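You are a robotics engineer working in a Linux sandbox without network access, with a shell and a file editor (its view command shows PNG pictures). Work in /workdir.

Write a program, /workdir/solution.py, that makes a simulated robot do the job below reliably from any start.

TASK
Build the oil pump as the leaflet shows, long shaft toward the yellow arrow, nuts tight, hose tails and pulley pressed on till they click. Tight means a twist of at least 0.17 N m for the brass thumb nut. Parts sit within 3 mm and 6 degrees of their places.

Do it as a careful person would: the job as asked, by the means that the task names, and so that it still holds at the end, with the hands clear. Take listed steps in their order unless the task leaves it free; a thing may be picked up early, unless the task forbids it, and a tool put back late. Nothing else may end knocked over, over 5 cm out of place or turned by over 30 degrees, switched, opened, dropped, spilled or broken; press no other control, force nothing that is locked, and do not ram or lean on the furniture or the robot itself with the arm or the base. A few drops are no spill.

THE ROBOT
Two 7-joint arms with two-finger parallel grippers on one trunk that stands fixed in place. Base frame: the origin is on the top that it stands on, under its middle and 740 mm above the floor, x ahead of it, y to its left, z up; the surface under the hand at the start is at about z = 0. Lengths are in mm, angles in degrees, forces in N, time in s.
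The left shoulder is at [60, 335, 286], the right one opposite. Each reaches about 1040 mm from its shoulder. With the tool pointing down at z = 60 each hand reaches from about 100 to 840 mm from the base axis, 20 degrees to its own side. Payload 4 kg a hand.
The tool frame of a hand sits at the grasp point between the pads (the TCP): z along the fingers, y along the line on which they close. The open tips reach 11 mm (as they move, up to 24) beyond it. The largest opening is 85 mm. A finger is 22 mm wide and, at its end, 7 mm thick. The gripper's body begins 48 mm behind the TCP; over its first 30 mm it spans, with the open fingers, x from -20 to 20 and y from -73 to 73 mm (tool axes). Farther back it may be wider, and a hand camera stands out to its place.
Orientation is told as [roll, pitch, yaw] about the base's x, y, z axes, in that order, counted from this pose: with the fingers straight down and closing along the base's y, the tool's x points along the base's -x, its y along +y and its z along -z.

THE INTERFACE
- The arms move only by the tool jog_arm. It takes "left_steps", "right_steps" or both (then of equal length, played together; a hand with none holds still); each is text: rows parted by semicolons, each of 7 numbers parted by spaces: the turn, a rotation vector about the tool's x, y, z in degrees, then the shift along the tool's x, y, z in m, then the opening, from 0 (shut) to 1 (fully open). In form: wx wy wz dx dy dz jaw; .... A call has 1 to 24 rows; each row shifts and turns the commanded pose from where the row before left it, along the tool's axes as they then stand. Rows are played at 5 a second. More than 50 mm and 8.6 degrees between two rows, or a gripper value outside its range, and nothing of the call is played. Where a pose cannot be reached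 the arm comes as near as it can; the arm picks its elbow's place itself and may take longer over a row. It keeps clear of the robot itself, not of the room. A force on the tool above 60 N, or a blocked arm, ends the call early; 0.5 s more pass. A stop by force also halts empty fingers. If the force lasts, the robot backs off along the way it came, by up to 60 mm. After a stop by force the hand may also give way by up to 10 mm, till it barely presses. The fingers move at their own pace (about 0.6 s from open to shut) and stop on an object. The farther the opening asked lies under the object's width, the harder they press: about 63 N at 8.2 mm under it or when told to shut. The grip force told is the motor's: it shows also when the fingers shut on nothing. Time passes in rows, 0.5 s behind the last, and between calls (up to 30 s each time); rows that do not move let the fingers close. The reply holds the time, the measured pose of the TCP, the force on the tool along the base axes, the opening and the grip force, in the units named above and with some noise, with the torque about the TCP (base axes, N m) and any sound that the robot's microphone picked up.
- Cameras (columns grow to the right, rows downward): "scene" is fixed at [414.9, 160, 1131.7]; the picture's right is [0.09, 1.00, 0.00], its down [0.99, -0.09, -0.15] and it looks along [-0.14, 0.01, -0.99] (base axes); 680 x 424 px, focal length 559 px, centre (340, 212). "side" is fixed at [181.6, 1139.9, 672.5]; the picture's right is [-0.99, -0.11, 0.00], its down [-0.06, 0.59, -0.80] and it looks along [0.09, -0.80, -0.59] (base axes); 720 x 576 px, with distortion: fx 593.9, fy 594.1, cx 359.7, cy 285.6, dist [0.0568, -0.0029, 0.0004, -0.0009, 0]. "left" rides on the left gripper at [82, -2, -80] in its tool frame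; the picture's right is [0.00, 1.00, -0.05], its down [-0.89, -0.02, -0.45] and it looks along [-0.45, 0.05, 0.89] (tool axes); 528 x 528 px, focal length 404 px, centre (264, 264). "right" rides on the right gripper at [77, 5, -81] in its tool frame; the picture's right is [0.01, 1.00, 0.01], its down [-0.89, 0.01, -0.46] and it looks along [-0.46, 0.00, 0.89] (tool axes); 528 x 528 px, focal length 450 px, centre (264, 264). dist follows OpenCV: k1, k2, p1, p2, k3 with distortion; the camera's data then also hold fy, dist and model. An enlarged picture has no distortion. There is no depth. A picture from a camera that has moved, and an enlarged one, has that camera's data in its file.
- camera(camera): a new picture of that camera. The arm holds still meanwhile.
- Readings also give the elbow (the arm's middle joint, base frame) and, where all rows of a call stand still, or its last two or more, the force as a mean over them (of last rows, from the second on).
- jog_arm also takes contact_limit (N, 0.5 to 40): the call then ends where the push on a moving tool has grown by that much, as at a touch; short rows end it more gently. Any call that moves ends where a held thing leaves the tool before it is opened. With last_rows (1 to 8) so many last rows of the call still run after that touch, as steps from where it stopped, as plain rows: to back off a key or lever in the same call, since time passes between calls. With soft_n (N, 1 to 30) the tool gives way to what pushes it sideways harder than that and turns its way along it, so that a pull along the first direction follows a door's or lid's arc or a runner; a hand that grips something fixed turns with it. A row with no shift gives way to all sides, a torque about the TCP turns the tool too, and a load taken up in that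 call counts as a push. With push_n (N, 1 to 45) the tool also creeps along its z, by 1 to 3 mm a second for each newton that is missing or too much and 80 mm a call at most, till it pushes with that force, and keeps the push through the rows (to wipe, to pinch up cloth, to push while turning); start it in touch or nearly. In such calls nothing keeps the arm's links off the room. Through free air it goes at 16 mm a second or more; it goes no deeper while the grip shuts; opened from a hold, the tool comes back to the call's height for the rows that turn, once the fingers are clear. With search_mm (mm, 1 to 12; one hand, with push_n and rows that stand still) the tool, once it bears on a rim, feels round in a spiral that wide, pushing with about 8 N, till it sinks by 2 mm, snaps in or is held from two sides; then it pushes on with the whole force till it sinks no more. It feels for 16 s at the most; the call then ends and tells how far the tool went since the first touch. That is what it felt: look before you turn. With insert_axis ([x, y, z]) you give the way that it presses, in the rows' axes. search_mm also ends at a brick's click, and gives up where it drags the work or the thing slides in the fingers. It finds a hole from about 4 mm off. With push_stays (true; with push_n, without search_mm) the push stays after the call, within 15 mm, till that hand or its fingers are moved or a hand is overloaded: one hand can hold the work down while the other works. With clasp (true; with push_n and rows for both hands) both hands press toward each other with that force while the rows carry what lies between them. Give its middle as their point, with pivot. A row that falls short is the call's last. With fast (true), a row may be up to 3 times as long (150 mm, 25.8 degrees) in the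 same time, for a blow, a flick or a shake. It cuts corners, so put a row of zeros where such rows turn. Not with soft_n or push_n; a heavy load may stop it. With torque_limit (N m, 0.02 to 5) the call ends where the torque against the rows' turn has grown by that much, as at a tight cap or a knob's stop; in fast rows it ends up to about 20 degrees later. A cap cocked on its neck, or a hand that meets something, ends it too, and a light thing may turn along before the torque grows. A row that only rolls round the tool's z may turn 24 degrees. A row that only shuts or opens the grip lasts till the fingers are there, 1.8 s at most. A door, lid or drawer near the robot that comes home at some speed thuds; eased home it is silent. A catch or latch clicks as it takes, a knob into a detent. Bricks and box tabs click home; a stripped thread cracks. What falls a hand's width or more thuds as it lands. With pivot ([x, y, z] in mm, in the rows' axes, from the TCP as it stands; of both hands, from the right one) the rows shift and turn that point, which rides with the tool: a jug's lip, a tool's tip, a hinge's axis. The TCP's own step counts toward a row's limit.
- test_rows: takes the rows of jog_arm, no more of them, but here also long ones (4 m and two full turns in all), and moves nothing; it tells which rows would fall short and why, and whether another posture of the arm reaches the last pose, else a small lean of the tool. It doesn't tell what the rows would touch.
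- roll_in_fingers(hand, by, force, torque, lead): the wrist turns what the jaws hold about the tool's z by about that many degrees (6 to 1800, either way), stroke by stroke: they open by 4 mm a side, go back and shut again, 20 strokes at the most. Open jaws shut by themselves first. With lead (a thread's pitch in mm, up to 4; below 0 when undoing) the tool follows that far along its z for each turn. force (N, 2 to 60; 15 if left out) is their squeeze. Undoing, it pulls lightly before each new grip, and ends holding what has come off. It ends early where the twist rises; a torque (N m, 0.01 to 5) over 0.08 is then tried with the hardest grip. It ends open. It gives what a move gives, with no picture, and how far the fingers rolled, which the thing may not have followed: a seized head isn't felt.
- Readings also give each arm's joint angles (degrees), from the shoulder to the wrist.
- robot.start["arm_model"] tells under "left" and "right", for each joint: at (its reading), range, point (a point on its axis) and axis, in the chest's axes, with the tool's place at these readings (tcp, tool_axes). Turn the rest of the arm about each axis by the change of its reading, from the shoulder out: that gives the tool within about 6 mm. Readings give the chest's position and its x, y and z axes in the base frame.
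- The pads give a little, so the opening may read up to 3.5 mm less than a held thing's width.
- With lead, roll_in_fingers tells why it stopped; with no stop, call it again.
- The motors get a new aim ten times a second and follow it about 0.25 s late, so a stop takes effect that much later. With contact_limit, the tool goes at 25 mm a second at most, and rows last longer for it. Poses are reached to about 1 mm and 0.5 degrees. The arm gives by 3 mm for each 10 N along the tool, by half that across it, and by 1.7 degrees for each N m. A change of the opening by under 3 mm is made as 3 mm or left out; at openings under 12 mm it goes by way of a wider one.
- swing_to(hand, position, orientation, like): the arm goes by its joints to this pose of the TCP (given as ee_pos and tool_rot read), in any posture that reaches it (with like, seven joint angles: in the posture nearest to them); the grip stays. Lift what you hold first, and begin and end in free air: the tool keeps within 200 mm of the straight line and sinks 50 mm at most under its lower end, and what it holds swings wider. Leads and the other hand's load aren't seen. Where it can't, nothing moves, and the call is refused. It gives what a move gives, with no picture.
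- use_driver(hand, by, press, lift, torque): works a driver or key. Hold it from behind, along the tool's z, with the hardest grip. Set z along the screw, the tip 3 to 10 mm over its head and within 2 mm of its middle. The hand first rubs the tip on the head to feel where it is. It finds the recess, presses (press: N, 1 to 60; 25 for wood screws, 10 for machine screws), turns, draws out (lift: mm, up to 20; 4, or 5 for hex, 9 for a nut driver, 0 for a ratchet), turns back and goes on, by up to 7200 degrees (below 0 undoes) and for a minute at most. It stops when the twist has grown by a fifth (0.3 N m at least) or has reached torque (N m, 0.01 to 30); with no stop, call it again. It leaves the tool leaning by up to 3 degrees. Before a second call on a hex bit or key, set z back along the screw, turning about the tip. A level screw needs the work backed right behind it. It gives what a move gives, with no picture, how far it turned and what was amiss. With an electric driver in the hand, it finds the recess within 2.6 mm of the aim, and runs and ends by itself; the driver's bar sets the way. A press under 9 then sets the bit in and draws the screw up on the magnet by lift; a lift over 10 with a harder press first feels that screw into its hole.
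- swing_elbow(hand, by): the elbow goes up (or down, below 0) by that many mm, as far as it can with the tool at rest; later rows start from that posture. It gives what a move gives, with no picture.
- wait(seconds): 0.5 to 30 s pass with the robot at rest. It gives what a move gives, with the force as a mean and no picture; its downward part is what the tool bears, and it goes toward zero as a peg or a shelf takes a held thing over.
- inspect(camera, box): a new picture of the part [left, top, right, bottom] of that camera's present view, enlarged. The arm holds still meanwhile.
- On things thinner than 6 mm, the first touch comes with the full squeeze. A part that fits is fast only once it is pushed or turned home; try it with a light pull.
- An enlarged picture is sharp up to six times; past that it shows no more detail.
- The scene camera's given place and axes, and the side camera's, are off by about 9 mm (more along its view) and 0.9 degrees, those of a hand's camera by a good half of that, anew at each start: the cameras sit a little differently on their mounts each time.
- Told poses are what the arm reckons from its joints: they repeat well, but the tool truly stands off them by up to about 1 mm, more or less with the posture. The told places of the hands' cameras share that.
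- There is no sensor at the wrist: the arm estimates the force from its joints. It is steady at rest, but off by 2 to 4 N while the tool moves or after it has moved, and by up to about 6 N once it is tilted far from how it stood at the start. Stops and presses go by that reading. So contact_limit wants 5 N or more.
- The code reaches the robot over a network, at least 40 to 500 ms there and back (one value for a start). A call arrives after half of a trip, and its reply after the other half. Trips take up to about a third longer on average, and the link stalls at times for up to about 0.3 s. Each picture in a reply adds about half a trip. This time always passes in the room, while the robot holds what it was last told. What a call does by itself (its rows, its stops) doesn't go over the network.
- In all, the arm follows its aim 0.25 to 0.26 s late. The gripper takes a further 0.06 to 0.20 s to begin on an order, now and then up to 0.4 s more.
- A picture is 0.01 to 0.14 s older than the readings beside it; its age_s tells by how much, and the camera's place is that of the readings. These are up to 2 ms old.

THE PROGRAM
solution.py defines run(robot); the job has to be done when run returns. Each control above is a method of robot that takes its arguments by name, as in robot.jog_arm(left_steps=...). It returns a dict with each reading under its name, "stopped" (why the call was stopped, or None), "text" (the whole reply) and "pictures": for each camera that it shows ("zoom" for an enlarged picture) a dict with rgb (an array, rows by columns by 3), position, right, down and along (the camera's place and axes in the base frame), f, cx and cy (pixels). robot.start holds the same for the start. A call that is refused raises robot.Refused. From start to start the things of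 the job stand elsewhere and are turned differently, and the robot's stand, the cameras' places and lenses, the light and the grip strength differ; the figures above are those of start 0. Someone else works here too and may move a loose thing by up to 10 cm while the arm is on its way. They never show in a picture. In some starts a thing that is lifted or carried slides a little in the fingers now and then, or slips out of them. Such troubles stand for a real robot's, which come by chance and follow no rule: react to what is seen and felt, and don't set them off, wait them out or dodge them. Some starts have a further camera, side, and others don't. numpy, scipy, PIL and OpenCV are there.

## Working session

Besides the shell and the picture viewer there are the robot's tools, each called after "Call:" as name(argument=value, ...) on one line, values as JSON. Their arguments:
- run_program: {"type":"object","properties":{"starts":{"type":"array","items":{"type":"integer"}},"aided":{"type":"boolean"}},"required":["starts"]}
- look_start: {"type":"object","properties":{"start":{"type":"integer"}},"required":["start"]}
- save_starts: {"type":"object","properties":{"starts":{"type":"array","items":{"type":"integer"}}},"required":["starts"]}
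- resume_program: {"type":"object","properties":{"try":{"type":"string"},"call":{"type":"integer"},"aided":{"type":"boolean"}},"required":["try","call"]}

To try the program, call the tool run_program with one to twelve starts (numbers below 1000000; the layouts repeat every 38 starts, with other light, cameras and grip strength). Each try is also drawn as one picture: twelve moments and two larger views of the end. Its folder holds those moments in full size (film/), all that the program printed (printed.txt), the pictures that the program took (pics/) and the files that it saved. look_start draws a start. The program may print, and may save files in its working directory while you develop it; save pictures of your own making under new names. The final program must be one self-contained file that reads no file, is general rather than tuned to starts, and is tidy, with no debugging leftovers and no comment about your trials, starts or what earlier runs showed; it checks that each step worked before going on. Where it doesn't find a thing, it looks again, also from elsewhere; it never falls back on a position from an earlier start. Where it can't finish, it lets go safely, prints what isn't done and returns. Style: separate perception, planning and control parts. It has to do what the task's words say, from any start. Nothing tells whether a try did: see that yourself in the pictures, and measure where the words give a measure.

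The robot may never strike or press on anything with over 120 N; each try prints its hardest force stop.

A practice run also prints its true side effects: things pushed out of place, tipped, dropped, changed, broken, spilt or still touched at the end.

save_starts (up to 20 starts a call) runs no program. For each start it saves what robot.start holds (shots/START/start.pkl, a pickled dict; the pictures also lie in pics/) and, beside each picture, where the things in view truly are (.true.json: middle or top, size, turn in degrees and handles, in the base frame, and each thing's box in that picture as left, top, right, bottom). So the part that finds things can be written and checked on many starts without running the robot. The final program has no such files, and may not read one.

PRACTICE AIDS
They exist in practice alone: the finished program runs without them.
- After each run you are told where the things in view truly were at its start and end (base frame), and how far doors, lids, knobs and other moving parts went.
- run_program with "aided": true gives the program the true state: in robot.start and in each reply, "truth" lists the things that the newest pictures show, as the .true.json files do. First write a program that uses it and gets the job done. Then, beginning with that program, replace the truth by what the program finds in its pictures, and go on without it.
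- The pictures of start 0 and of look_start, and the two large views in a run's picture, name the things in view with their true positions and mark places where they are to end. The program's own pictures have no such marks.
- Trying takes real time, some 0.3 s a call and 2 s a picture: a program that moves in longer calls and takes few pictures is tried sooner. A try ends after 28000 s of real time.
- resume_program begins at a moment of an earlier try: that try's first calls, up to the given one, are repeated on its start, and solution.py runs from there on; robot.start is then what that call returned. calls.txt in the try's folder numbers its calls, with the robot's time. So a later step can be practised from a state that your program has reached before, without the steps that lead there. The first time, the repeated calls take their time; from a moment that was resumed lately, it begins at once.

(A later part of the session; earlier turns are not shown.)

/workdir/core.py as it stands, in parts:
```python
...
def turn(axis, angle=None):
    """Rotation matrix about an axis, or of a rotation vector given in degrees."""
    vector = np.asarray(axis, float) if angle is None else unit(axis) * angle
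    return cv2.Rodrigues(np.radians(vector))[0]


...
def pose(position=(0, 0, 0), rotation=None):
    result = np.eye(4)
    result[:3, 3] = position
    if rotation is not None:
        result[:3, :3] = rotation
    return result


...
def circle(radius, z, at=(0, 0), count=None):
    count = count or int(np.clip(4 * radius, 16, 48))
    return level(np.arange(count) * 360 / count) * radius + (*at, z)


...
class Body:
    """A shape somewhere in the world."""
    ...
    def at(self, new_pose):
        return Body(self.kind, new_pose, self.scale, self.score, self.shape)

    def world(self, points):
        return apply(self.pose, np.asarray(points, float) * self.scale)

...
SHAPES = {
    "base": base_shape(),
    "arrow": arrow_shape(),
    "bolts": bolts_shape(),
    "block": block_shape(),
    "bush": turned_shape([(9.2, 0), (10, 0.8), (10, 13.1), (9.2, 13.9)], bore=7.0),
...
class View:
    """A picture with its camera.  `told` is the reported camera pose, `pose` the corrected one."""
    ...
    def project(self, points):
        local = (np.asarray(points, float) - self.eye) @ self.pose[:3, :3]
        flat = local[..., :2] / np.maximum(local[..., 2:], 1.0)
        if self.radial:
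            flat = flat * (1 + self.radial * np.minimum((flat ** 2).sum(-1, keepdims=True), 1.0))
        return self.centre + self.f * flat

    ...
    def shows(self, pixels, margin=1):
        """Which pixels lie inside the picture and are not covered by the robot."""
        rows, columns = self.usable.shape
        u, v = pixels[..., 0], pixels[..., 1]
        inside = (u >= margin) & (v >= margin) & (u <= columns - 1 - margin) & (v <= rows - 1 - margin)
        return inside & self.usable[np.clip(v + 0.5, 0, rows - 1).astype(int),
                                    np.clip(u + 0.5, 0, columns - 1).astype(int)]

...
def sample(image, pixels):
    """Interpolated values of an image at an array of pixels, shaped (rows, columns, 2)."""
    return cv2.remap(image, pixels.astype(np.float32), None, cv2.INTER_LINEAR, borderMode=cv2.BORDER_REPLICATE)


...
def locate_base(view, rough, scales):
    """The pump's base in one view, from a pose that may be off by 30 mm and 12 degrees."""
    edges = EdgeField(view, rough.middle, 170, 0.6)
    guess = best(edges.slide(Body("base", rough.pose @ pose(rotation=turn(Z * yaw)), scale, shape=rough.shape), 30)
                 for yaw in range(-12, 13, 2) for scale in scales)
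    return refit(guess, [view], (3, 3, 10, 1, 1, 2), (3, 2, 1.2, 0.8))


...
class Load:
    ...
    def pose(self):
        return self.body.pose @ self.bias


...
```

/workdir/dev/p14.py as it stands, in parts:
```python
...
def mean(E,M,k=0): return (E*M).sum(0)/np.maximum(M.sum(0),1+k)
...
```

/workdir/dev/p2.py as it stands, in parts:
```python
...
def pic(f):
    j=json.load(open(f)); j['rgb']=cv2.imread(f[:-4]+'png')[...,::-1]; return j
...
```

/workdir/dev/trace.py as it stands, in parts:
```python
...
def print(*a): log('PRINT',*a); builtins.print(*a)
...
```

```bash
cd /workdir && ls && grep -n "def toward_arrow" -A45 src/28_measure.py
```

```text
L.sh
build.py
calls.pkl
core.py
dev
ed.py
ends.py
final_a.py
final_b.py
hl.sh
lg.sh
log.txt
m.py
mont.py
pics
runs
shots
solution.py
src
src_025_026
src_029
src_031
src_032
src_036
start0
truthlib.py
v
67:def toward_arrow(base, views):
68-    """The base the way round in which the arrow's outline has yellow inside it and none outside."""
69-    outline = SHAPES["arrow"].edges[:, :3]
70-    outlines = [outline + growth * (outline - outline.mean(0)) for growth in (-0.3, 0.3)]
71-
72-    def yellowness(guess):
73-        red, green, blue = np.float32([sample(view.rgb, view.project(guess.world(outlines))) for view in views]).T
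74-        inside, outside = (np.minimum(red, green) > 1.1 * blue + 30).mean((0, 2))
75-        return inside - 2 * outside + 0.04 * (guess is base)
76-
77-    return max(base, base.at(base.pose @ pose(rotation=turn(Z * 180))), key=yellowness)
78-
79-
80-def resting(body, height):
81-    """The body raised or lowered until it touches a level support."""
82-    return body.at(shifted(body.pose, Z * (height - body.skin[:, 2].min())))
83-
84-
85-def overturned(body, axis):
86-    """The body turned by half a turn about one of its own axes, through its middle."""
87-    middle = pose(body.shape.middle * body.scale)
88-    return body.at(body.pose @ middle @ pose(rotation=turn(axis * 180)) @ inverse(middle))
89-
90-
91-def is_upright(body):
92-    return abs(body.axis[2]) > 0.999
93-
94-
95-def measure_loose(body, views, others, doubt=0.0):
96-    """A resting thing measured anew; it may be `doubt` mm from where it was thought to be."""
97-    if doubt:
98-        edges = EdgeField(views[-1], body.middle, body.reach + doubt + 4, 60 / (body.reach + 15))
99-        body = edges.slide(body, doubt, others)
100-    if body.kind == "block":
101-        body = refit(body, views, (6, 6, 0.1, 0.02, 0.02, 4), (12, 8, 6), others)
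102-    reaches = (4, 2.5, 1.5, 0.8, 0.4) if body.reach > 60 else (2, 1.2, 0.7, 0.4)
103-    if is_upright(body):
104-        return refit(body, views, (2, 2, 0.1, 0.02, 0.02, 4), reaches, others)
105-    about = pose(body.middle, turn_onto(Z, body.axis) @ turn(Z * heading(body.axis)))
106-    found = refit(body, views, (0.3, 2, 2, 4, 1, 5), reaches, others, about)
107-    slip = views[-1].at_height(views[-1].project(found.middle), body.middle[2]) - found.middle
108-    return found.at(shifted(found.pose, slip))
109-
110-
111-def measure_propped(flange, view):
112-    """A flange that has fallen onto something, from the place on the bench where it seems to lie."""
```

```bash
cd /workdir && cat src/20_view.py && cat dev/p19.py && cat dev/p20.py && cat dev/opening.py
```

```text
# ======================================================================================
# Perception
# ======================================================================================

class View:
    """A picture with its camera.  `told` is the reported camera pose, `pose` the corrected one."""

    def __init__(self, picture, correction=None):
        self.rgb = np.ascontiguousarray(picture["rgb"], np.uint8)
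        self.f = float(picture["f"])
        self.centre = np.array([picture["cx"], picture["cy"]], float) - 0.5
        self.radial = float(picture["dist"][0]) if picture.get("dist") is not None else 0.0
        u, _, vt = np.linalg.svd(np.column_stack([picture[k] for k in ("right", "down", "along")]))
        self.told = pose(picture["position"], u @ vt)
        self.pose = self.told if correction is None else self.told @ correction
        self.usable = np.ones(self.rgb.shape[:2], bool)
        self._smooth = {}

    @property
    def eye(self):
        return self.pose[:3, 3]

    def seen_from(self, camera):
        """The same picture with another camera pose."""
        other = copy.copy(self)
        other.pose = camera
        return other

    def marked(self, mask):
        """The same view with a mask's outline made plain."""
        other = copy.copy(self)
        other.rgb, other._smooth = self.rgb.copy(), {}
        other.rgb[mask, 2] = 255
        return other

    def project(self, points):
        local = (np.asarray(points, float) - self.eye) @ self.pose[:3, :3]
        flat = local[..., :2] / np.maximum(local[..., 2:], 1.0)
        if self.radial:
            flat = flat * (1 + self.radial * np.minimum((flat ** 2).sum(-1, keepdims=True), 1.0))
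        return self.centre + self.f * flat

    def rays(self, pixels):
        flat = (np.asarray(pixels, float) - self.centre) / self.f
        return np.concatenate([flat, np.ones_like(flat[..., :1])], -1) @ self.pose[:3, :3].T

    def around(self, pixel, radius):
        """The mask of a disc."""
        blank = np.zeros(self.usable.shape, np.uint8)
        return cv2.circle(blank, np.rint(pixel).astype(int).tolist(), int(radius), 1, -1).astype(bool)

    def at_height(self, pixels, z):
        """The points at height z that these pixels show."""
        rays = self.rays(pixels)
        return self.eye + rays * (z - self.eye[2]) / np.minimum(rays[..., 2:], -1e-3)

    def pixels_per_mm(self, point):
        return self.f / max((np.asarray(point) - self.eye) @ self.pose[:3, 2], 1.0)

    def shows(self, pixels, margin=1):
        """Which pixels lie inside the picture and are not covered by the robot."""
        rows, columns = self.usable.shape
        u, v = pixels[..., 0], pixels[..., 1]
        inside = (u >= margin) & (v >= margin) & (u <= columns - 1 - margin) & (v <= rows - 1 - margin)
        return inside & self.usable[np.clip(v + 0.5, 0, rows - 1).astype(int),
                                    np.clip(u + 0.5, 0, columns - 1).astype(int)]

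    def cover(self, bodies, margin=0.0):
        """The mask of the pixels that these bodies, grown by a margin in mm, cover."""
        mask = np.zeros(self.usable.shape, np.uint8)
        for body in bodies:
            pixels = np.clip(self.project(body.skin), -2e4, 2e4)
            stroke = round(2 * margin * min(self.pixels_per_mm(body.middle), 40))
            for corners in np.split(np.rint(pixels).astype(np.int32), body.shape.rims[1:]):
                hull = cv2.convexHull(corners)
                cv2.fillConvexPoly(mask, hull, 1)
                if stroke:
                    cv2.polylines(mask, [hull], True, 1, stroke)
        return mask.astype(bool)

    def hide_spheres(self, centres, radii):
        for centre, radius in zip(centres, radii):
            if (centre - self.eye) @ self.pose[:3, 2] > 2 * radius:
                self.usable = self.usable & ~self.around(self.project(centre), radius * self.pixels_per_mm(centre))

    def smooth(self, sigma):
        """The blurred picture on a square-root scale, which evens out edges in light and shade."""
        if sigma not in self._smooth:
            self._smooth = dict(list(self._smooth.items())[-1:])      # keeps two at a time
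            self._smooth[sigma] = cv2.GaussianBlur(16 * np.sqrt(self.rgb.astype(np.float32) + 8), (0, 0), sigma)
        return self._smooth[sigma]


def sample(image, pixels):
    """Interpolated values of an image at an array of pixels, shaped (rows, columns, 2)."""
    return cv2.remap(image, pixels.astype(np.float32), None, cv2.INTER_LINEAR, borderMode=cv2.BORDER_REPLICATE)


def stitched(wide, tiles):
    """A wide view at twice its size, sharpened with enlarged views from the same place."""
    view = copy.copy(wide)
    view.rgb = cv2.resize(wide.rgb, None, fx=2, fy=2, interpolation=cv2.INTER_CUBIC)
    view.f, view.centre = 2 * wide.f, 2 * wide.centre + 0.5
    view.usable, view._smooth = np.ones(view.rgb.shape[:2], bool), {}
    size = view.usable.shape[::-1]
    total, weights = np.float32(0.01) * view.rgb, np.float32(0.01)
    for tile in tiles:
        corners = np.float32(list(itertools.product(*((0, side) for side in tile.usable.shape[::-1]))))
        warp = cv2.getPerspectiveTransform(corners, np.float32(view.project(view.eye + 1e4 * tile.rays(corners))))
        rim = np.minimum(depth_in(np.pad(tile.usable[1:-1, 1:-1], 1)) / 12, 1)
        weight, patch = (cv2.warpPerspective(layer, warp, size) for layer in (rim, tile.rgb))
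        exposure = np.float32(view.rgb[weight > 0].mean(0) / patch[weight > 0].mean(0))
        total += patch * exposure * weight[..., None]
        weights = weights + weight[..., None]
    view.rgb = cv2.convertScaleAbs(total / weights)
    return view


class Grid:
    """Square cells over the part of the base plane that the arms can reach."""

    def __init__(self, cell):
        self.cell = cell
        self.corner = np.array([-250.0, -1100.0])
        x, y = np.arange(-250, 1200, cell), np.arange(-1100, 1100, cell)
        self.xy = np.stack(np.meshgrid(x, y, indexing="ij"), -1).astype(float)
        self.shape = self.xy.shape[:2]

    def points(self, z):
        return np.concatenate([self.xy, np.full(self.shape + (1,), float(z))], -1)

    def index(self, points):
        cells = np.rint((np.asarray(points)[..., :2] - self.corner) / self.cell).astype(int)
        return np.clip(cells[..., 0], 0, self.shape[0] - 1), np.clip(cells[..., 1], 0, self.shape[1] - 1)


def is_green(rgb):
    r, g, b = np.moveaxis(np.asarray(rgb, np.float32), -1, 0)
    return (g > 1.18 * r + 4) & (g > 0.92 * b)


def is_yellow(rgb):
    r, g, b = np.moveaxis(np.asarray(rgb, np.float32), -1, 0)
    return (r > 100) & (r > 0.9 * g) & (g > 0.62 * r) & (b < 0.56 * g)


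def spot_pump(views):
    """Rough (score, x, y, heading) of the green base on its black plate, with the lighter bench all round it.

    The views that show a place have to agree on its colour.
    """
    grid = Grid(5.0)
    votes, voters = np.zeros((2, 4) + grid.shape, np.float32)
    for view in views:
        green, value = is_green(view.rgb), view.rgb.max(-1) / np.median(view.rgb.max(-1)[view.usable])
        masks = green, value < np.where(green, 0.3, 0.6), (value > 0.7) & ~green, is_yellow(view.rgb)
        for k, (mask, z) in enumerate(zip(masks, (25, 2, -5, 2))):
            pixels = view.project(grid.points(z))
            votes[k] += sample(mask.astype(np.float32), pixels) * view.shows(pixels)
            voters[k] += view.shows(pixels)
    evidence, window = votes / (voters + 0.1), np.moveaxis(np.mgrid[-26:27, -26:27], 0, -1) * grid.cell
    in_reach = np.exp(-(np.linalg.norm(grid.xy - (350, 0), axis=-1) / 550) ** 4)
    found = (0.0, 0.0, 0.0, 0.0)
    for yaw in range(0, 360, 10):
        u, v = np.moveaxis(window @ turn(Z * yaw)[:2, :2], -1, 0)
        off_plate = np.maximum(abs(u) - 100, abs(v) - 55)
        zones = ((abs(u) < 55) & (abs(v) < 40), (off_plate < -2) & (abs(u) > 62),
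                 (off_plate > 6) & (off_plate < 25), np.hypot(u - 85, v) < 18)
        block, plate, bench, arrow = (cv2.filter2D(layer, -1, np.float32(zone / zone.sum()))
                                      for layer, zone in zip(evidence, zones))
        score = (block * plate * bench) ** 2 * (1 + arrow) * in_reach
        cell = np.unravel_index(score.argmax(), score.shape)
        found = max(found, (float(score[cell]), *grid.xy[cell], float(yaw)))
    return found


# arrow check on the first hand's three calibration views of earlier runs
from p2 import *
import os
cv2.setNumThreads(1)
D=[d for a in ('025','029','031','032','035','039','040','041','042') for d in sorted(glob.glob(f'/workdir/runs/{a}_*'))]
R=pickle.load(open('/tmp/spot/ref.pkl','rb'))
for d in D[int(sys.argv[1])::2]:
    s=int(d.split('start')[1]); fs=sorted(glob.glob(d+'/pics/0[0-9][0-9]_zoom.json'))[0:6:2]
    if len(fs)<3: continue
    x,y,yaw=np.median(R[s%38],0); V=[View(pic(f)) for f in fs]; tot=np.zeros((2,2)); sc=[]
    outline=SHAPES['arrow'].edges[:,:3]; outs=[outline+g*(outline-outline.mean(0)) for g in (-.3,.3)]
    for v in V:
        b=locate_base(v,Body('base',pose((x,y,28),turn(Z*(yaw+180))),.96),(.925,.975)); sc.append(round(b.score,2))
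        for i,g in enumerate((b.at(b.pose@pose(rotation=turn(Z*180))),b)): C=np.float32(sample(v.rgb,v.project(g.world(outs)))); tot[i]+=(C[...,:2].min(-1)>1.1*C[...,2]+30).mean(1); col=np.median(C[0],0) if i==0 else col
    m=tot@(1,-2); one=toward_arrow(b,[v]) is not b
    if m[0]-m[1]<1.5 or not one: print(s,s%38,sc,tot.round(2).tolist(),m.round(2),one,col,flush=True)
print('done',len(D))
from p13 import *
cv2.setNumThreads(1)
R=pickle.load(open('/tmp/spot/ref.pkl','rb')); rows=[]
for s in ST[int(sys.argv[1])::2]:
    c=Assembly(R0(s)); P=c.robot.start['pictures']; ref=np.median(R[s%38],0); t=time.process_time()
    k=spot_pump([c.without_robot(View(p),c.arms.get(n),0) for n,p in P.items()]); t=time.process_time()-t
    rows.append((s,k[0],np.hypot(k[1]-ref[0],k[2]-ref[1]),abs(wrap(k[3]-ref[2])),t))
rows=np.array(rows); new=rows[rows[:,0]>=3020]
print('all',len(rows),rows[:,1].min().round(3),rows[:,2:].max(0).round(1),'held out',len(new),new[:,1].min().round(3),new[:,2:].max(0).round(1))
def run(robot):
    global spot_pump
    x=robot.start["left_ee_pos"]; plain=abs(x[0]-491)<1.5 and abs(x[1]-578)<1.5
    if not plain: robot.start["pictures"].pop("side",None)
    old=spot_pump
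    def spot_pump(views):
        k=old(views)
        if not plain and k[0]>0.25 and len(views)==3: k=(*k[:3],k[3]+180); print('turned on purpose')
        print('spot',len(views),np.round(k,3).tolist()); return k
    job=Assembly(robot); job.get_ready()
    for a in job.arms.values(): print(a.hand,None if a.pump_pose is None else (a.pump_pose[:3,3].round(1).tolist(),round(heading(a.pump_pose[:,0]),1)))
```

```bash
cd /workdir && sed -n 1,66p src/28_measure.py && grep -n "def find_pump" -B2 -A75 src/70_cell.py && ls runs/046_start2/pics | head -40 && cat runs/046_start2/printed.txt && cat dev/p2.py | head -30
```

```text
PADS = pose(17 * Z)           # their middle, in the tool's frame
HELD_REACHES = (2.5, 1.5, 0.8, 0.4, 0.25)


def refit(body, views, spread, reaches, others=(), about=None):
    """The body at the pose that suits the views; `spread` is its freedom in the frame `about`."""
    about = pose(body.middle) if about is None else about
    relative = inverse(about) @ body.pose

    def arrange(change):
        moved = body.at(about @ nudge(change) @ relative)
        return [(moved, view) for view in views]

    found = arrange(fit_edges(arrange, spread, reaches, others))[0][0]
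    shares, counts = np.array([edge_support(found, view, others) for view in views]).T
    found.score = float(shares @ counts / max(counts.sum(), 12))
    return found


def best(bodies):
    return max(bodies, key=lambda body: body.score)


def locate_base(view, rough, scales):
    """The pump's base in one view, from a pose that may be off by 30 mm and 12 degrees."""
    edges = EdgeField(view, rough.middle, 170, 0.6)
    guess = best(edges.slide(Body("base", rough.pose @ pose(rotation=turn(Z * yaw)), scale, shape=rough.shape), 30)
                 for yaw in range(-12, 13, 2) for scale in scales)
    return refit(guess, [view], (3, 3, 10, 1, 1, 2), (3, 2, 1.2, 0.8))


def locate_pads(view, pads):
    """The pads where they seem to be if the camera sat as told."""
    edges = EdgeField(view, pads.middle, 50, 2.5)
    sight = unit(pads.middle - view.eye)
    guesses = [edges.slide(pads.at(shifted(pads.pose, sight * depth)), 14) for depth in range(-20, 21, 4)]
    return refit(best(guesses), [view], (4, 4, 4, 0.5, 0.5, 0.5), (1.5, 1, 0.6, 0.3))


def calibrate(views, rough, pads_view, pads, height_doubt):
    """The base, and how the hand's camera really sits, from views round the base and one of the pads."""
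    sightings = [locate_base(view, rough, (0.9, 0.925, 0.95, 0.975, 1.0, 1.03)) for view in views]
    sightings.append(locate_pads(pads_view, pads))
    spread = np.r_[30, 30, height_doubt, 10, 0.04, 5, 5, 5, 0.5, 0.5, 0.5, np.full(3 * len(views), 0.15)]

    def arrange(values):
        base = Body("base", rough.pose @ pose(values[:3], turn(Z * values[3])), rough.scale + values[4])
        correction = nudge(values[5:11])
        pairs = [(base, view.seen_from(shifted(view.told @ correction, wobble)))
                 for view, wobble in zip(views, values[11:].reshape(-1, 3))]
        return pairs + [(pads, pads_view.seen_from(pads_view.told @ correction))]

    def misses(values):
        pixels = [view.project(body.world(seen.shape.edges[::20, :3]))
                  - raw.project(seen.world(seen.shape.edges[::20, :3]))
                  for (body, view), raw, seen in zip(arrange(values), views + [pads_view], sightings)
                  if seen.score > 0.4]
        return np.concatenate([miss.ravel() for miss in pixels] + [values / spread])

    begin = least_squares(misses, 0 * spread, x_scale=spread, loss="soft_l1", max_nfev=60).x
    values = fit_edges(arrange, spread, (1, 0.7, 0.4, 0.3), begin=begin)
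    base = arrange(values)[0][0]
    base.score = min(edge_support(*pair)[0] for pair in arrange(values))
    return base, nudge(values[5:11])


57-            raise Setback("the pump's base could not be measured")
58-
59:    def find_pump(self, pictures):
60-        views = {name: self.without_robot(View(picture), self.arms.get(name), 12) for name, picture in pictures.items()}
61-        evidence = [self.without_robot(View(picture), self.arms.get(name), 0) for name, picture in pictures.items()]
62-        score, x, y, yaw = spot_pump(evidence)
63-        for arm, swing in itertools.product(self.arms.values(), (1, -2)):
64-            if score > 0.09:
65-                break
66-            rotation = turn(X * (-25 if arm.hand == "left" else 25) * swing) @ arm.pose[:3, :3]
67-            arm.move(pose(arm.pose[:3, 3], rotation))
68-            evidence.append(self.without_robot(arm.look(), arm, 0))
69-            score, x, y, yaw = spot_pump(evidence)
70-        if score == 0:
71-            raise Setback("the pump's base was not found")
72-        shoulders = [arm.kinematics.shoulder for arm in self.arms.values()]
73-        self.scene = scene = Scene(Body("base", pose((x, y, 28), turn(Z * yaw)), 0.96), shoulders)
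74-        for name in sorted(views, key=lambda name: (name in HANDS, name)):
75-            bare, top = bare_bench(views[name], scene.relief.likely_bench(scene.bench))
76-            scene.relief.widen(views[name], top, scene.bench)
77-            scene.relief.carve(views[name], bare, scene.bench, 8 if name in HANDS else 20)
78-        scene.relief.lower([scene.pump.middle, 0 * X] + shoulders, (150, 130, 130, 130), (0, 0, 0, 0))
79-        for arm in self.arms.values():
80-            centres, radii = arm.spheres()
81-            scene.relief.lower(centres, radii + 20, centres[:, 2] - radii - 20)
82-
83-    def calibrate(self, arm, spin):
84-        """Measures the base, by sight and touch, together with the seat of this hand's camera."""
85-        scene = self.scene
86-        left, middle, right = calibration_poses(scene, arm.kinematics, spin)
87-        arm.jaw, views, pad_views = 30.0, [], []
88-        for tool in sorted([left, right], key=arm.reluctance) + [middle]:
89-            self.go(arm, tool, 160)
90-            arm.grip(arm.jaw)
91-            views.append(self.without_robot(arm.look(scene.pump.middle, 90), arm))
92-            pads = Body("pads", arm.pose, shape=pads_shape(arm.opening))
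93-            pad_views.append((arm.look(pads.middle, 32), pads))
94-        results = [(*calibrate(views, scene.pump, *pair, 15), pair) for pair in pad_views]
95-        base, correction, pair = max(results, key=lambda result: result[0].score)
96-        if base.score < 0.5:
97-            raise Setback("the pump's base was not recognised")
98-        if not self.ready_arms:
99-            base = toward_arrow(base, views)
100-        scene.pump, arm.correction, arm.jaw = base, correction, 8.0
101-        _, tool = plan_touch(scene, arm, base.world([(0, 24, 0), (0, -24, 0)]), arm.jaw)
102-        if tool is not None:
103-            self.go(arm, shifted(tool, 60 * Z), 100)
104-            arm.move(shifted(tool, 7 * Z), 20)
105-            if not arm.approach(shifted(tool, -8 * Z), 1.5, 6):
106-                arm.press(6, lambda: arm.pose[2, 3] < tool[2, 3] - 8)
107-                felt = base.at(shifted(base.pose, Z * (arm.pose[2, 3] - tool[2, 3])))
108-                result = calibrate(views, felt, *pair, 0.01)
109-                if result[0].score > base.score - 0.15:
110-                    scene.pump, arm.correction = result
111-            arm.rise(60)
112-        arm.pump_pose = scene.pump.pose
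113-
114-    def watch(self, arm):
115-        """Takes a sharp view from where the hand is, and brings the scene up to date with it."""
116-        scene = self.scene
117-        arm.rest()
118-        view = self.without_robot(arm.look_sharply(), arm, 4)
119-        bare, top = bare_bench(view, scene.relief.likely_bench(scene.bench))
120-        if bare.any():
121-            Finder(view, bare, scene).update()
122-        known = view.cover([scene.pump] + scene.loose, 12) & view.usable
123-        if not scene.fitted:
124-            scene.relief.widen(view, top, scene.bench)
125-        joined = ndimage.binary_propagation(top, mask=bare)      # a translucent can looks like a piece of bench
126-        scene.relief.carve(view, joined | known, scene.bench, 2)
127-        return view
128-
129-    def search(self, centre, spread, kinds, most_views):
130-        """Looks over the bench, first near a centre, until all parts of these kinds are known."""
131-        scene, grid = self.scene, self.scene.relief.grid
132-        points = grid.points(scene.bench)
133-        away = np.linalg.norm((points - centre)[..., :2], axis=-1)
134-        interest = np.exp(-away / spread) + 0.01 * np.exp(-away / 500)
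000_left.json
000_left.png
000_right.json
000_right.png
000_scene.json
000_scene.png
000_side.json
000_side.png
005_zoom.json
005_zoom.png
006_zoom.json
006_zoom.png
012_zoom.json
012_zoom.png
013_zoom.json
013_zoom.png
017_zoom.json
017_zoom.png
018_zoom.json
018_zoom.png
036_zoom.json
036_zoom.png
037_zoom.json
037_zoom.png
043_zoom.json
043_zoom.png
044_zoom.json
044_zoom.png
048_zoom.json
048_zoom.png
049_zoom.json
049_zoom.png
turned on purpose
spot 3 [0.428, 270.0, -15.0, 270.0]
left ([270.6, -24.6, 23.4], np.float64(-90.1))
right ([270.8, -23.6, 23.2], np.float64(-90.2))
# rebuild the relief of an unlogged run from its pictures
from fake import *
import json,re
def pic(f):
    j=json.load(open(f)); j['rgb']=cv2.imread(f[:-4]+'png')[...,::-1]; return j
def watches(run):
    fs=sorted([f for f in glob.glob(f'/workdir/runs/{run}/pics/*.json')],key=lambda f:int(f.split('/')[-1].split('_')[0]))
    fs=[f for f in fs if not f.split('/')[-1].startswith('000')]
    for i,f in enumerate(fs):
        if 'zoom' not in f: yield int(f.split('/')[-1].split('_')[0]),f[:-5].split('_')[-1],(lambda i=i,f=f:stitched(View(pic(f)),[View(pic(g)) for g in fs[i-4:i]]))
def tool_of(arm,run,name): return View(pic(f'/workdir/runs/{run}/pics/{name}.json')).pose@inverse(arm.mount)
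def place(arm,tool): arm.pose=arm.aim=tool; arm.joints=arm.kinematics.posture(tool)
def rebuild(run,s,pump,upto,each=None):
    c=Assembly(R0(s))
    for a in c.arms.values(): a.move=lambda *x:None; a.look=lambda a=a:a.lens; a.rest=lambda:None
    c.find_pump(c.robot.start['pictures']); sc=c.scene; sc.pump=pump
    if each: each(c,0,None)
    for a in c.arms.values(): a.pump_pose=pump.pose
    for n,h,mk in watches(run):
        if n>upto: break
        v=mk(); a=c.arms[h]; place(a,v.pose@inverse(a.mount)); a.look_sharply=lambda:v
        o=c.other(a); o.joints=np.zeros(7)
        if n>400: sc.fitted={(k,p):pose((*p,PARTS[k].home)) for k in ('bush','dowel','case','long gear','short gear','cover') for p in PARTS[k].places}
        c.watch(a)
        if each: each(c,n,v)
    return c
def show(sc,paths=()):
    im=cv2.applyColorMap((sc.relief.height/2).astype(np.uint8),cv2.COLORMAP_JET); im[sc.relief.bare]=(200,200,200)
    im=cv2.resize(im,None,fx=4,fy=4,interpolation=cv2.INTER_NEAREST)
    for P in paths:
```

```bash
cd /workdir/dev && export OMP_NUM_THREADS=1 && cat > p21.py <<'E'
from p2 import *
fs=sorted(glob.glob('/workdir/runs/046_start2/pics/0[0-9][0-9]_zoom.json'))[0:6:2]
V=[View(pic(f)) for f in fs]
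outline=SHAPES['arrow'].edges[:,:3]; outs=[outline+g*(outline-outline.mean(0)) for g in (-.3,.3)]
print(outline.min(0),outline.max(0))
ims=[]
for v in V:
    b=locate_base(v,Body('base',pose((270,-15,28),turn(Z*270)),.96),(.925,.975)); print(b.score,b.pose[:3,3],b.scale)
    im=cv2.resize(v.rgb,None,fx=1,fy=1)
    for i,g in enumerate((b.at(b.pose@pose(rotation=turn(Z*180))),b)):
        P=v.project(g.world(outs)); C=np.float32(sample(v.rgb,P)); print(i,(C[...,:2].min(-1)>1.1*C[...,2]+30).mean(1),np.median(C,1),v.shows(P).mean(1))
        for p in P.reshape(-1,2): cv2.circle(im,np.rint(p).astype(int).tolist(),1,(255,0,0) if i else (0,0,255),-1)
    ims.append(im)
cv2.imwrite('/workdir/v/a.png',np.hstack(ims)[...,::-1])
E
python3 p21.py
```

```text
[ 69.32777778 -17.47222222 -25.2       ] [ 98.7         17.47222222 -25.2       ]
0.8305061341624826 [265.78765016 -14.61891672  24.48070011] 0.975
0 [1. 0.] [[217. 201. 115.]
 [ 56.  53.  51.]] [1.         0.92592593]
1 [0. 0.] [[49. 48. 46.]
 [50. 49. 47.]] [1.         0.92592593]
0.8360192162717931 [282.3196564  -27.45337616  36.04314723] 0.925
0 [1. 0.] [[227. 213. 128.]
 [ 68.  67.  66.]] [1.         0.88888889]
1 [0. 0.] [[54. 50. 49.]
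 [55. 51. 50.]] [1. 1.]
0.9353611863144471 [262.06674483 -31.96897334  23.3332268 ] 0.975
0 [1. 0.] [[216. 201. 117.]
 [ 61.  60.  59.]] [1. 1.]
1 [0. 0.] [[60. 59. 57.]
 [59. 58. 56.]] [0.40740741 0.44444444]
```

View /workdir/v/a.png

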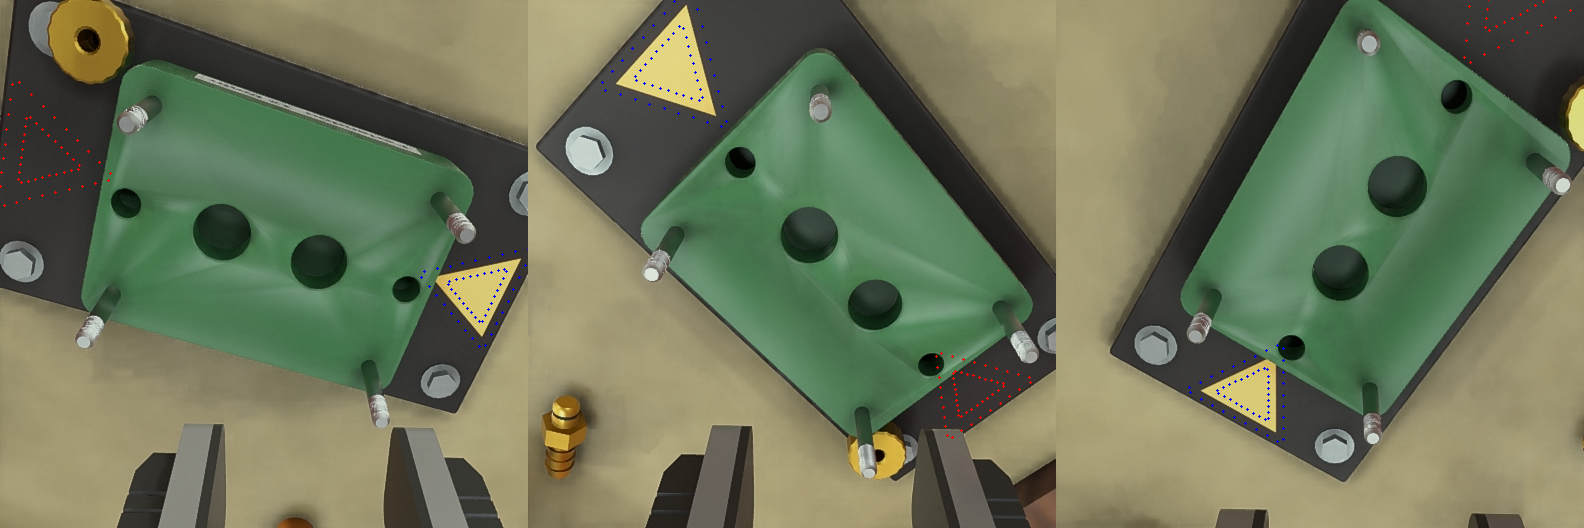

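```bash
cd /workdir/dev && export OMP_NUM_THREADS=1 && grep -n "opening" ../runs/046_start2/calls.txt | head -3; sed -n 1,25p ../runs/046_start2/calls.txt | cut -c1-160; cat fake.py; grep -n "def look" -A22 ../src/60_arm.py | head -60; sed -n 30,58p ../src/70_cell.py
```

```text
1 5.3 s swing_to
2 7.2 s jog_arm
3 8.1 s jog_arm
4 8.3 s inspect
5 8.7 s inspect
6 9.8 s jog_arm
7 21.2 s swing_to
8 22.6 s jog_arm
9 23.6 s jog_arm
10 23.8 s inspect
11 24.2 s inspect
12 28.0 s jog_arm
13 29.0 s jog_arm
14 29.2 s inspect
15 29.6 s inspect
16 33.2 s jog_arm
17 34.8 s jog_arm
18 37.3 s jog_arm
19 38.5 s jog_arm
20 39.6 s jog_arm
21 40.6 s jog_arm
22 43.0 s jog_arm
23 47.4 s jog_arm
24 48.6 s jog_arm
25 50.2 s jog_arm
# kinematic stand-in: exercises planning code offline
import sys; sys.path.insert(0,'/workdir'); sys.path.insert(0,'/workdir/dev')
from tools import *
from truthlib import *
class R0:
    Refused=KeyError
    def __init__(s,n): s.start=start(n)
if __name__=='__main__':
  for n in range(38):
    t=time.time(); c=Workcell(R0(n))
    try: c.find_pump()
    except AttributeError: print(n,'needs look'); continue
    o=[]
    for a in c.arms.values():
        tp=touch_pose(c.scene,a.kinematics,8.)
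        ps=calibration_poses(c.scene,a.kinematics)
        o.append((None if tp is None else round(angle_between(tp[:3,2],-Z)),[(round(float(reach_cost(a.kinematics,p)),0),round(c.scene.crowding(a.kinematics,a.kinematics.posture(p)))) for p in ps]))
    print(n,c.scene.pump.pose[:2,3],o,round(time.time()-t,1))
def staged(s):
    c=Assembly(R0(s)); scene,V,T,D=load(s); c.scene=scene; scene.loose=T
    for v in V:
        bare,top=bare_bench(v,scene.relief.likely_bench(scene.bench)); scene.relief.widen(v,top,scene.bench); scene.relief.carve(v,bare|v.cover([scene.pump]+T,12)&v.usable,scene.bench,2)
    for a in c.arms.values(): a.pump_pose=scene.pump.pose
    c.search=lambda *a:None; c.V=V
    return c
def B(t): return Body(t[0],t[1],t[2],t[3])
def put_state(c,S):
    sc=c.scene=Scene(B(S['pump']),[a.kinematics.shoulder for a in c.arms.values()]) if c.scene is None else c.scene
    sc.pump=B(S['pump']); sc.loose=[B(t) for t in S['loose']]; sc.upset=set(S['upset']); sc.fitted={}
    for (k,p),f in S['fitted'].items(): sc.build_in(k,p,sc.seat(k,p,yaw=heading(f[:,0])))
def restore(run,n):
    """the job as it was at the last part begun at or before call n"""
    d=f'/workdir/runs/{run}/'; r=R0.__new__(R0); r.start=pickle.load(open(d+'start.pkl','rb')); c=Assembly(r)
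    f=[f for f in sorted(glob.glob(d+'s[0-9]*.pkl'),key=num) if num(f)<=n][-1]; S=pickle.load(open(f,'rb'))
    if 'centre' in S: c.scene=Scene(Body('base',S['centre'],.96),[a.kinematics.shoulder for a in c.arms.values()])
    else:
        for a in c.arms.values(): a.move=lambda *x:None; a.look=lambda a=a:a.lens
        c.find_pump(r.start['pictures'])
    put_state(c,S); c.scene.relief.height=S['height'].astype(float); c.scene.relief.bench=S['bench']
    for h,v in S['arms'].items(): vars(c.arms[h]).update(v); c.arms[h].aim=c.arms[h].pose
    c.last_used=c.arms[S['last']]; c.search=lambda *a:None
    return c
def num(f): return int(f.split('/')[-1][1:].split('_')[0])
def kept(run,tag): return [(num(f),pickle.load(open(f,'rb'))) for f in sorted(glob.glob(f'/workdir/runs/{run}/k*_{tag}.pkl'),key=num)]
185:    def look(self, point=None, radius=None):
186-        """A new view from the hand: the whole picture, or enlarged round a point."""
187-        if point is None:
188-            return View(self.robot.camera(camera=self.hand)["pictures"][self.hand], self.correction)
189-        lens = self.lens.seen_from(self.pose @ self.mount @ self.correction)
190-        size = min(lens.usable.shape)
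191-        half = int(np.clip(radius * lens.pixels_per_mm(point), size / 12, size / 2))
192-        u, v = np.clip(lens.project(point), half, size - half).astype(int).tolist()
193-        return self._enlarged([u - half, v - half, u + half, v + half])
194-
195-    def close_up(self, point, radius):
196-        """An enlarged view round a point, with the fingers marked as of no use."""
197-        view = self.look(point, radius)
198-        view.usable &= ~view.cover([self.fingers()])
199-        return view
200-
201:    def look_sharply(self):
202-        """The whole picture at twice the detail."""
203-        size = min(self.lens.usable.shape)
204-        side = size * 6 // 11
205-        corners = itertools.product((0, size - side), repeat=2)
206-        tiles = [self._enlarged([u, v, u + side, v + side]) for u, v in corners]
207-        return stitched(self.look(), tiles)
208-
209-    def _enlarged(self, box):
210-        return View(self.robot.inspect(camera=self.hand, box=box)["pictures"]["zoom"], self.correction)
211-
212-    def spheres(self):
213-        return self.kinematics.spheres(self.joints)
214-
215-    def distrust(self, tool):
216-        """The cost of a pose near which things have gone wrong."""
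217-        return 40 * sum(d < 20 and a < 35 for d, a in (gap(tool, shunned) for shunned in self.shunned))
218-
219-    def reluctance(self, tool):
220-        """The cost of bringing this hand to a pose from where it is."""
221-        return self.distrust(tool) + abs(self.kinematics.posture(tool) - self.joints).max() / 40
222-
223-
            scene.anchor(arm.pump_pose)
        if not arm.travel(route):
            arm.shunned.append(goal)
            raise Setback(f"the {arm.hand} hand did not get where it was sent")

    def without_robot(self, view, arm=None, margin=8):
        """The view with the arms, and the fingers of the hand that took it, marked as of no use."""
        for each in self.arms.values():
            centres, radii = each.spheres()
            view.hide_spheres(centres[:UPPER_ARM + 3] if each is arm else centres, radii + margin)
        if arm:
            view.usable &= ~view.cover([arm.fingers()], margin / 2)
        return view

    def get_ready(self):
        """Finds the pump's base and lets each hand measure it."""
        pictures = self.robot.start["pictures"]
        for attempt in range(3):
            if not self.ready_arms:
                if attempt:
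                    pictures = {name: self.robot.camera(camera=name)["pictures"][name] for name in pictures}
                self.find_pump(pictures)
            for arm in sorted(self.arms.values(), key=lambda arm: gap(arm.pose, self.scene.pump.pose)[0]):
                if arm not in self.ready_arms:
                    with contextlib.suppress(Setback):
                        self.calibrate(arm, 105 - 25 * attempt)
        if not self.ready_arms:
            raise Setback("the pump's base could not be measured")
```

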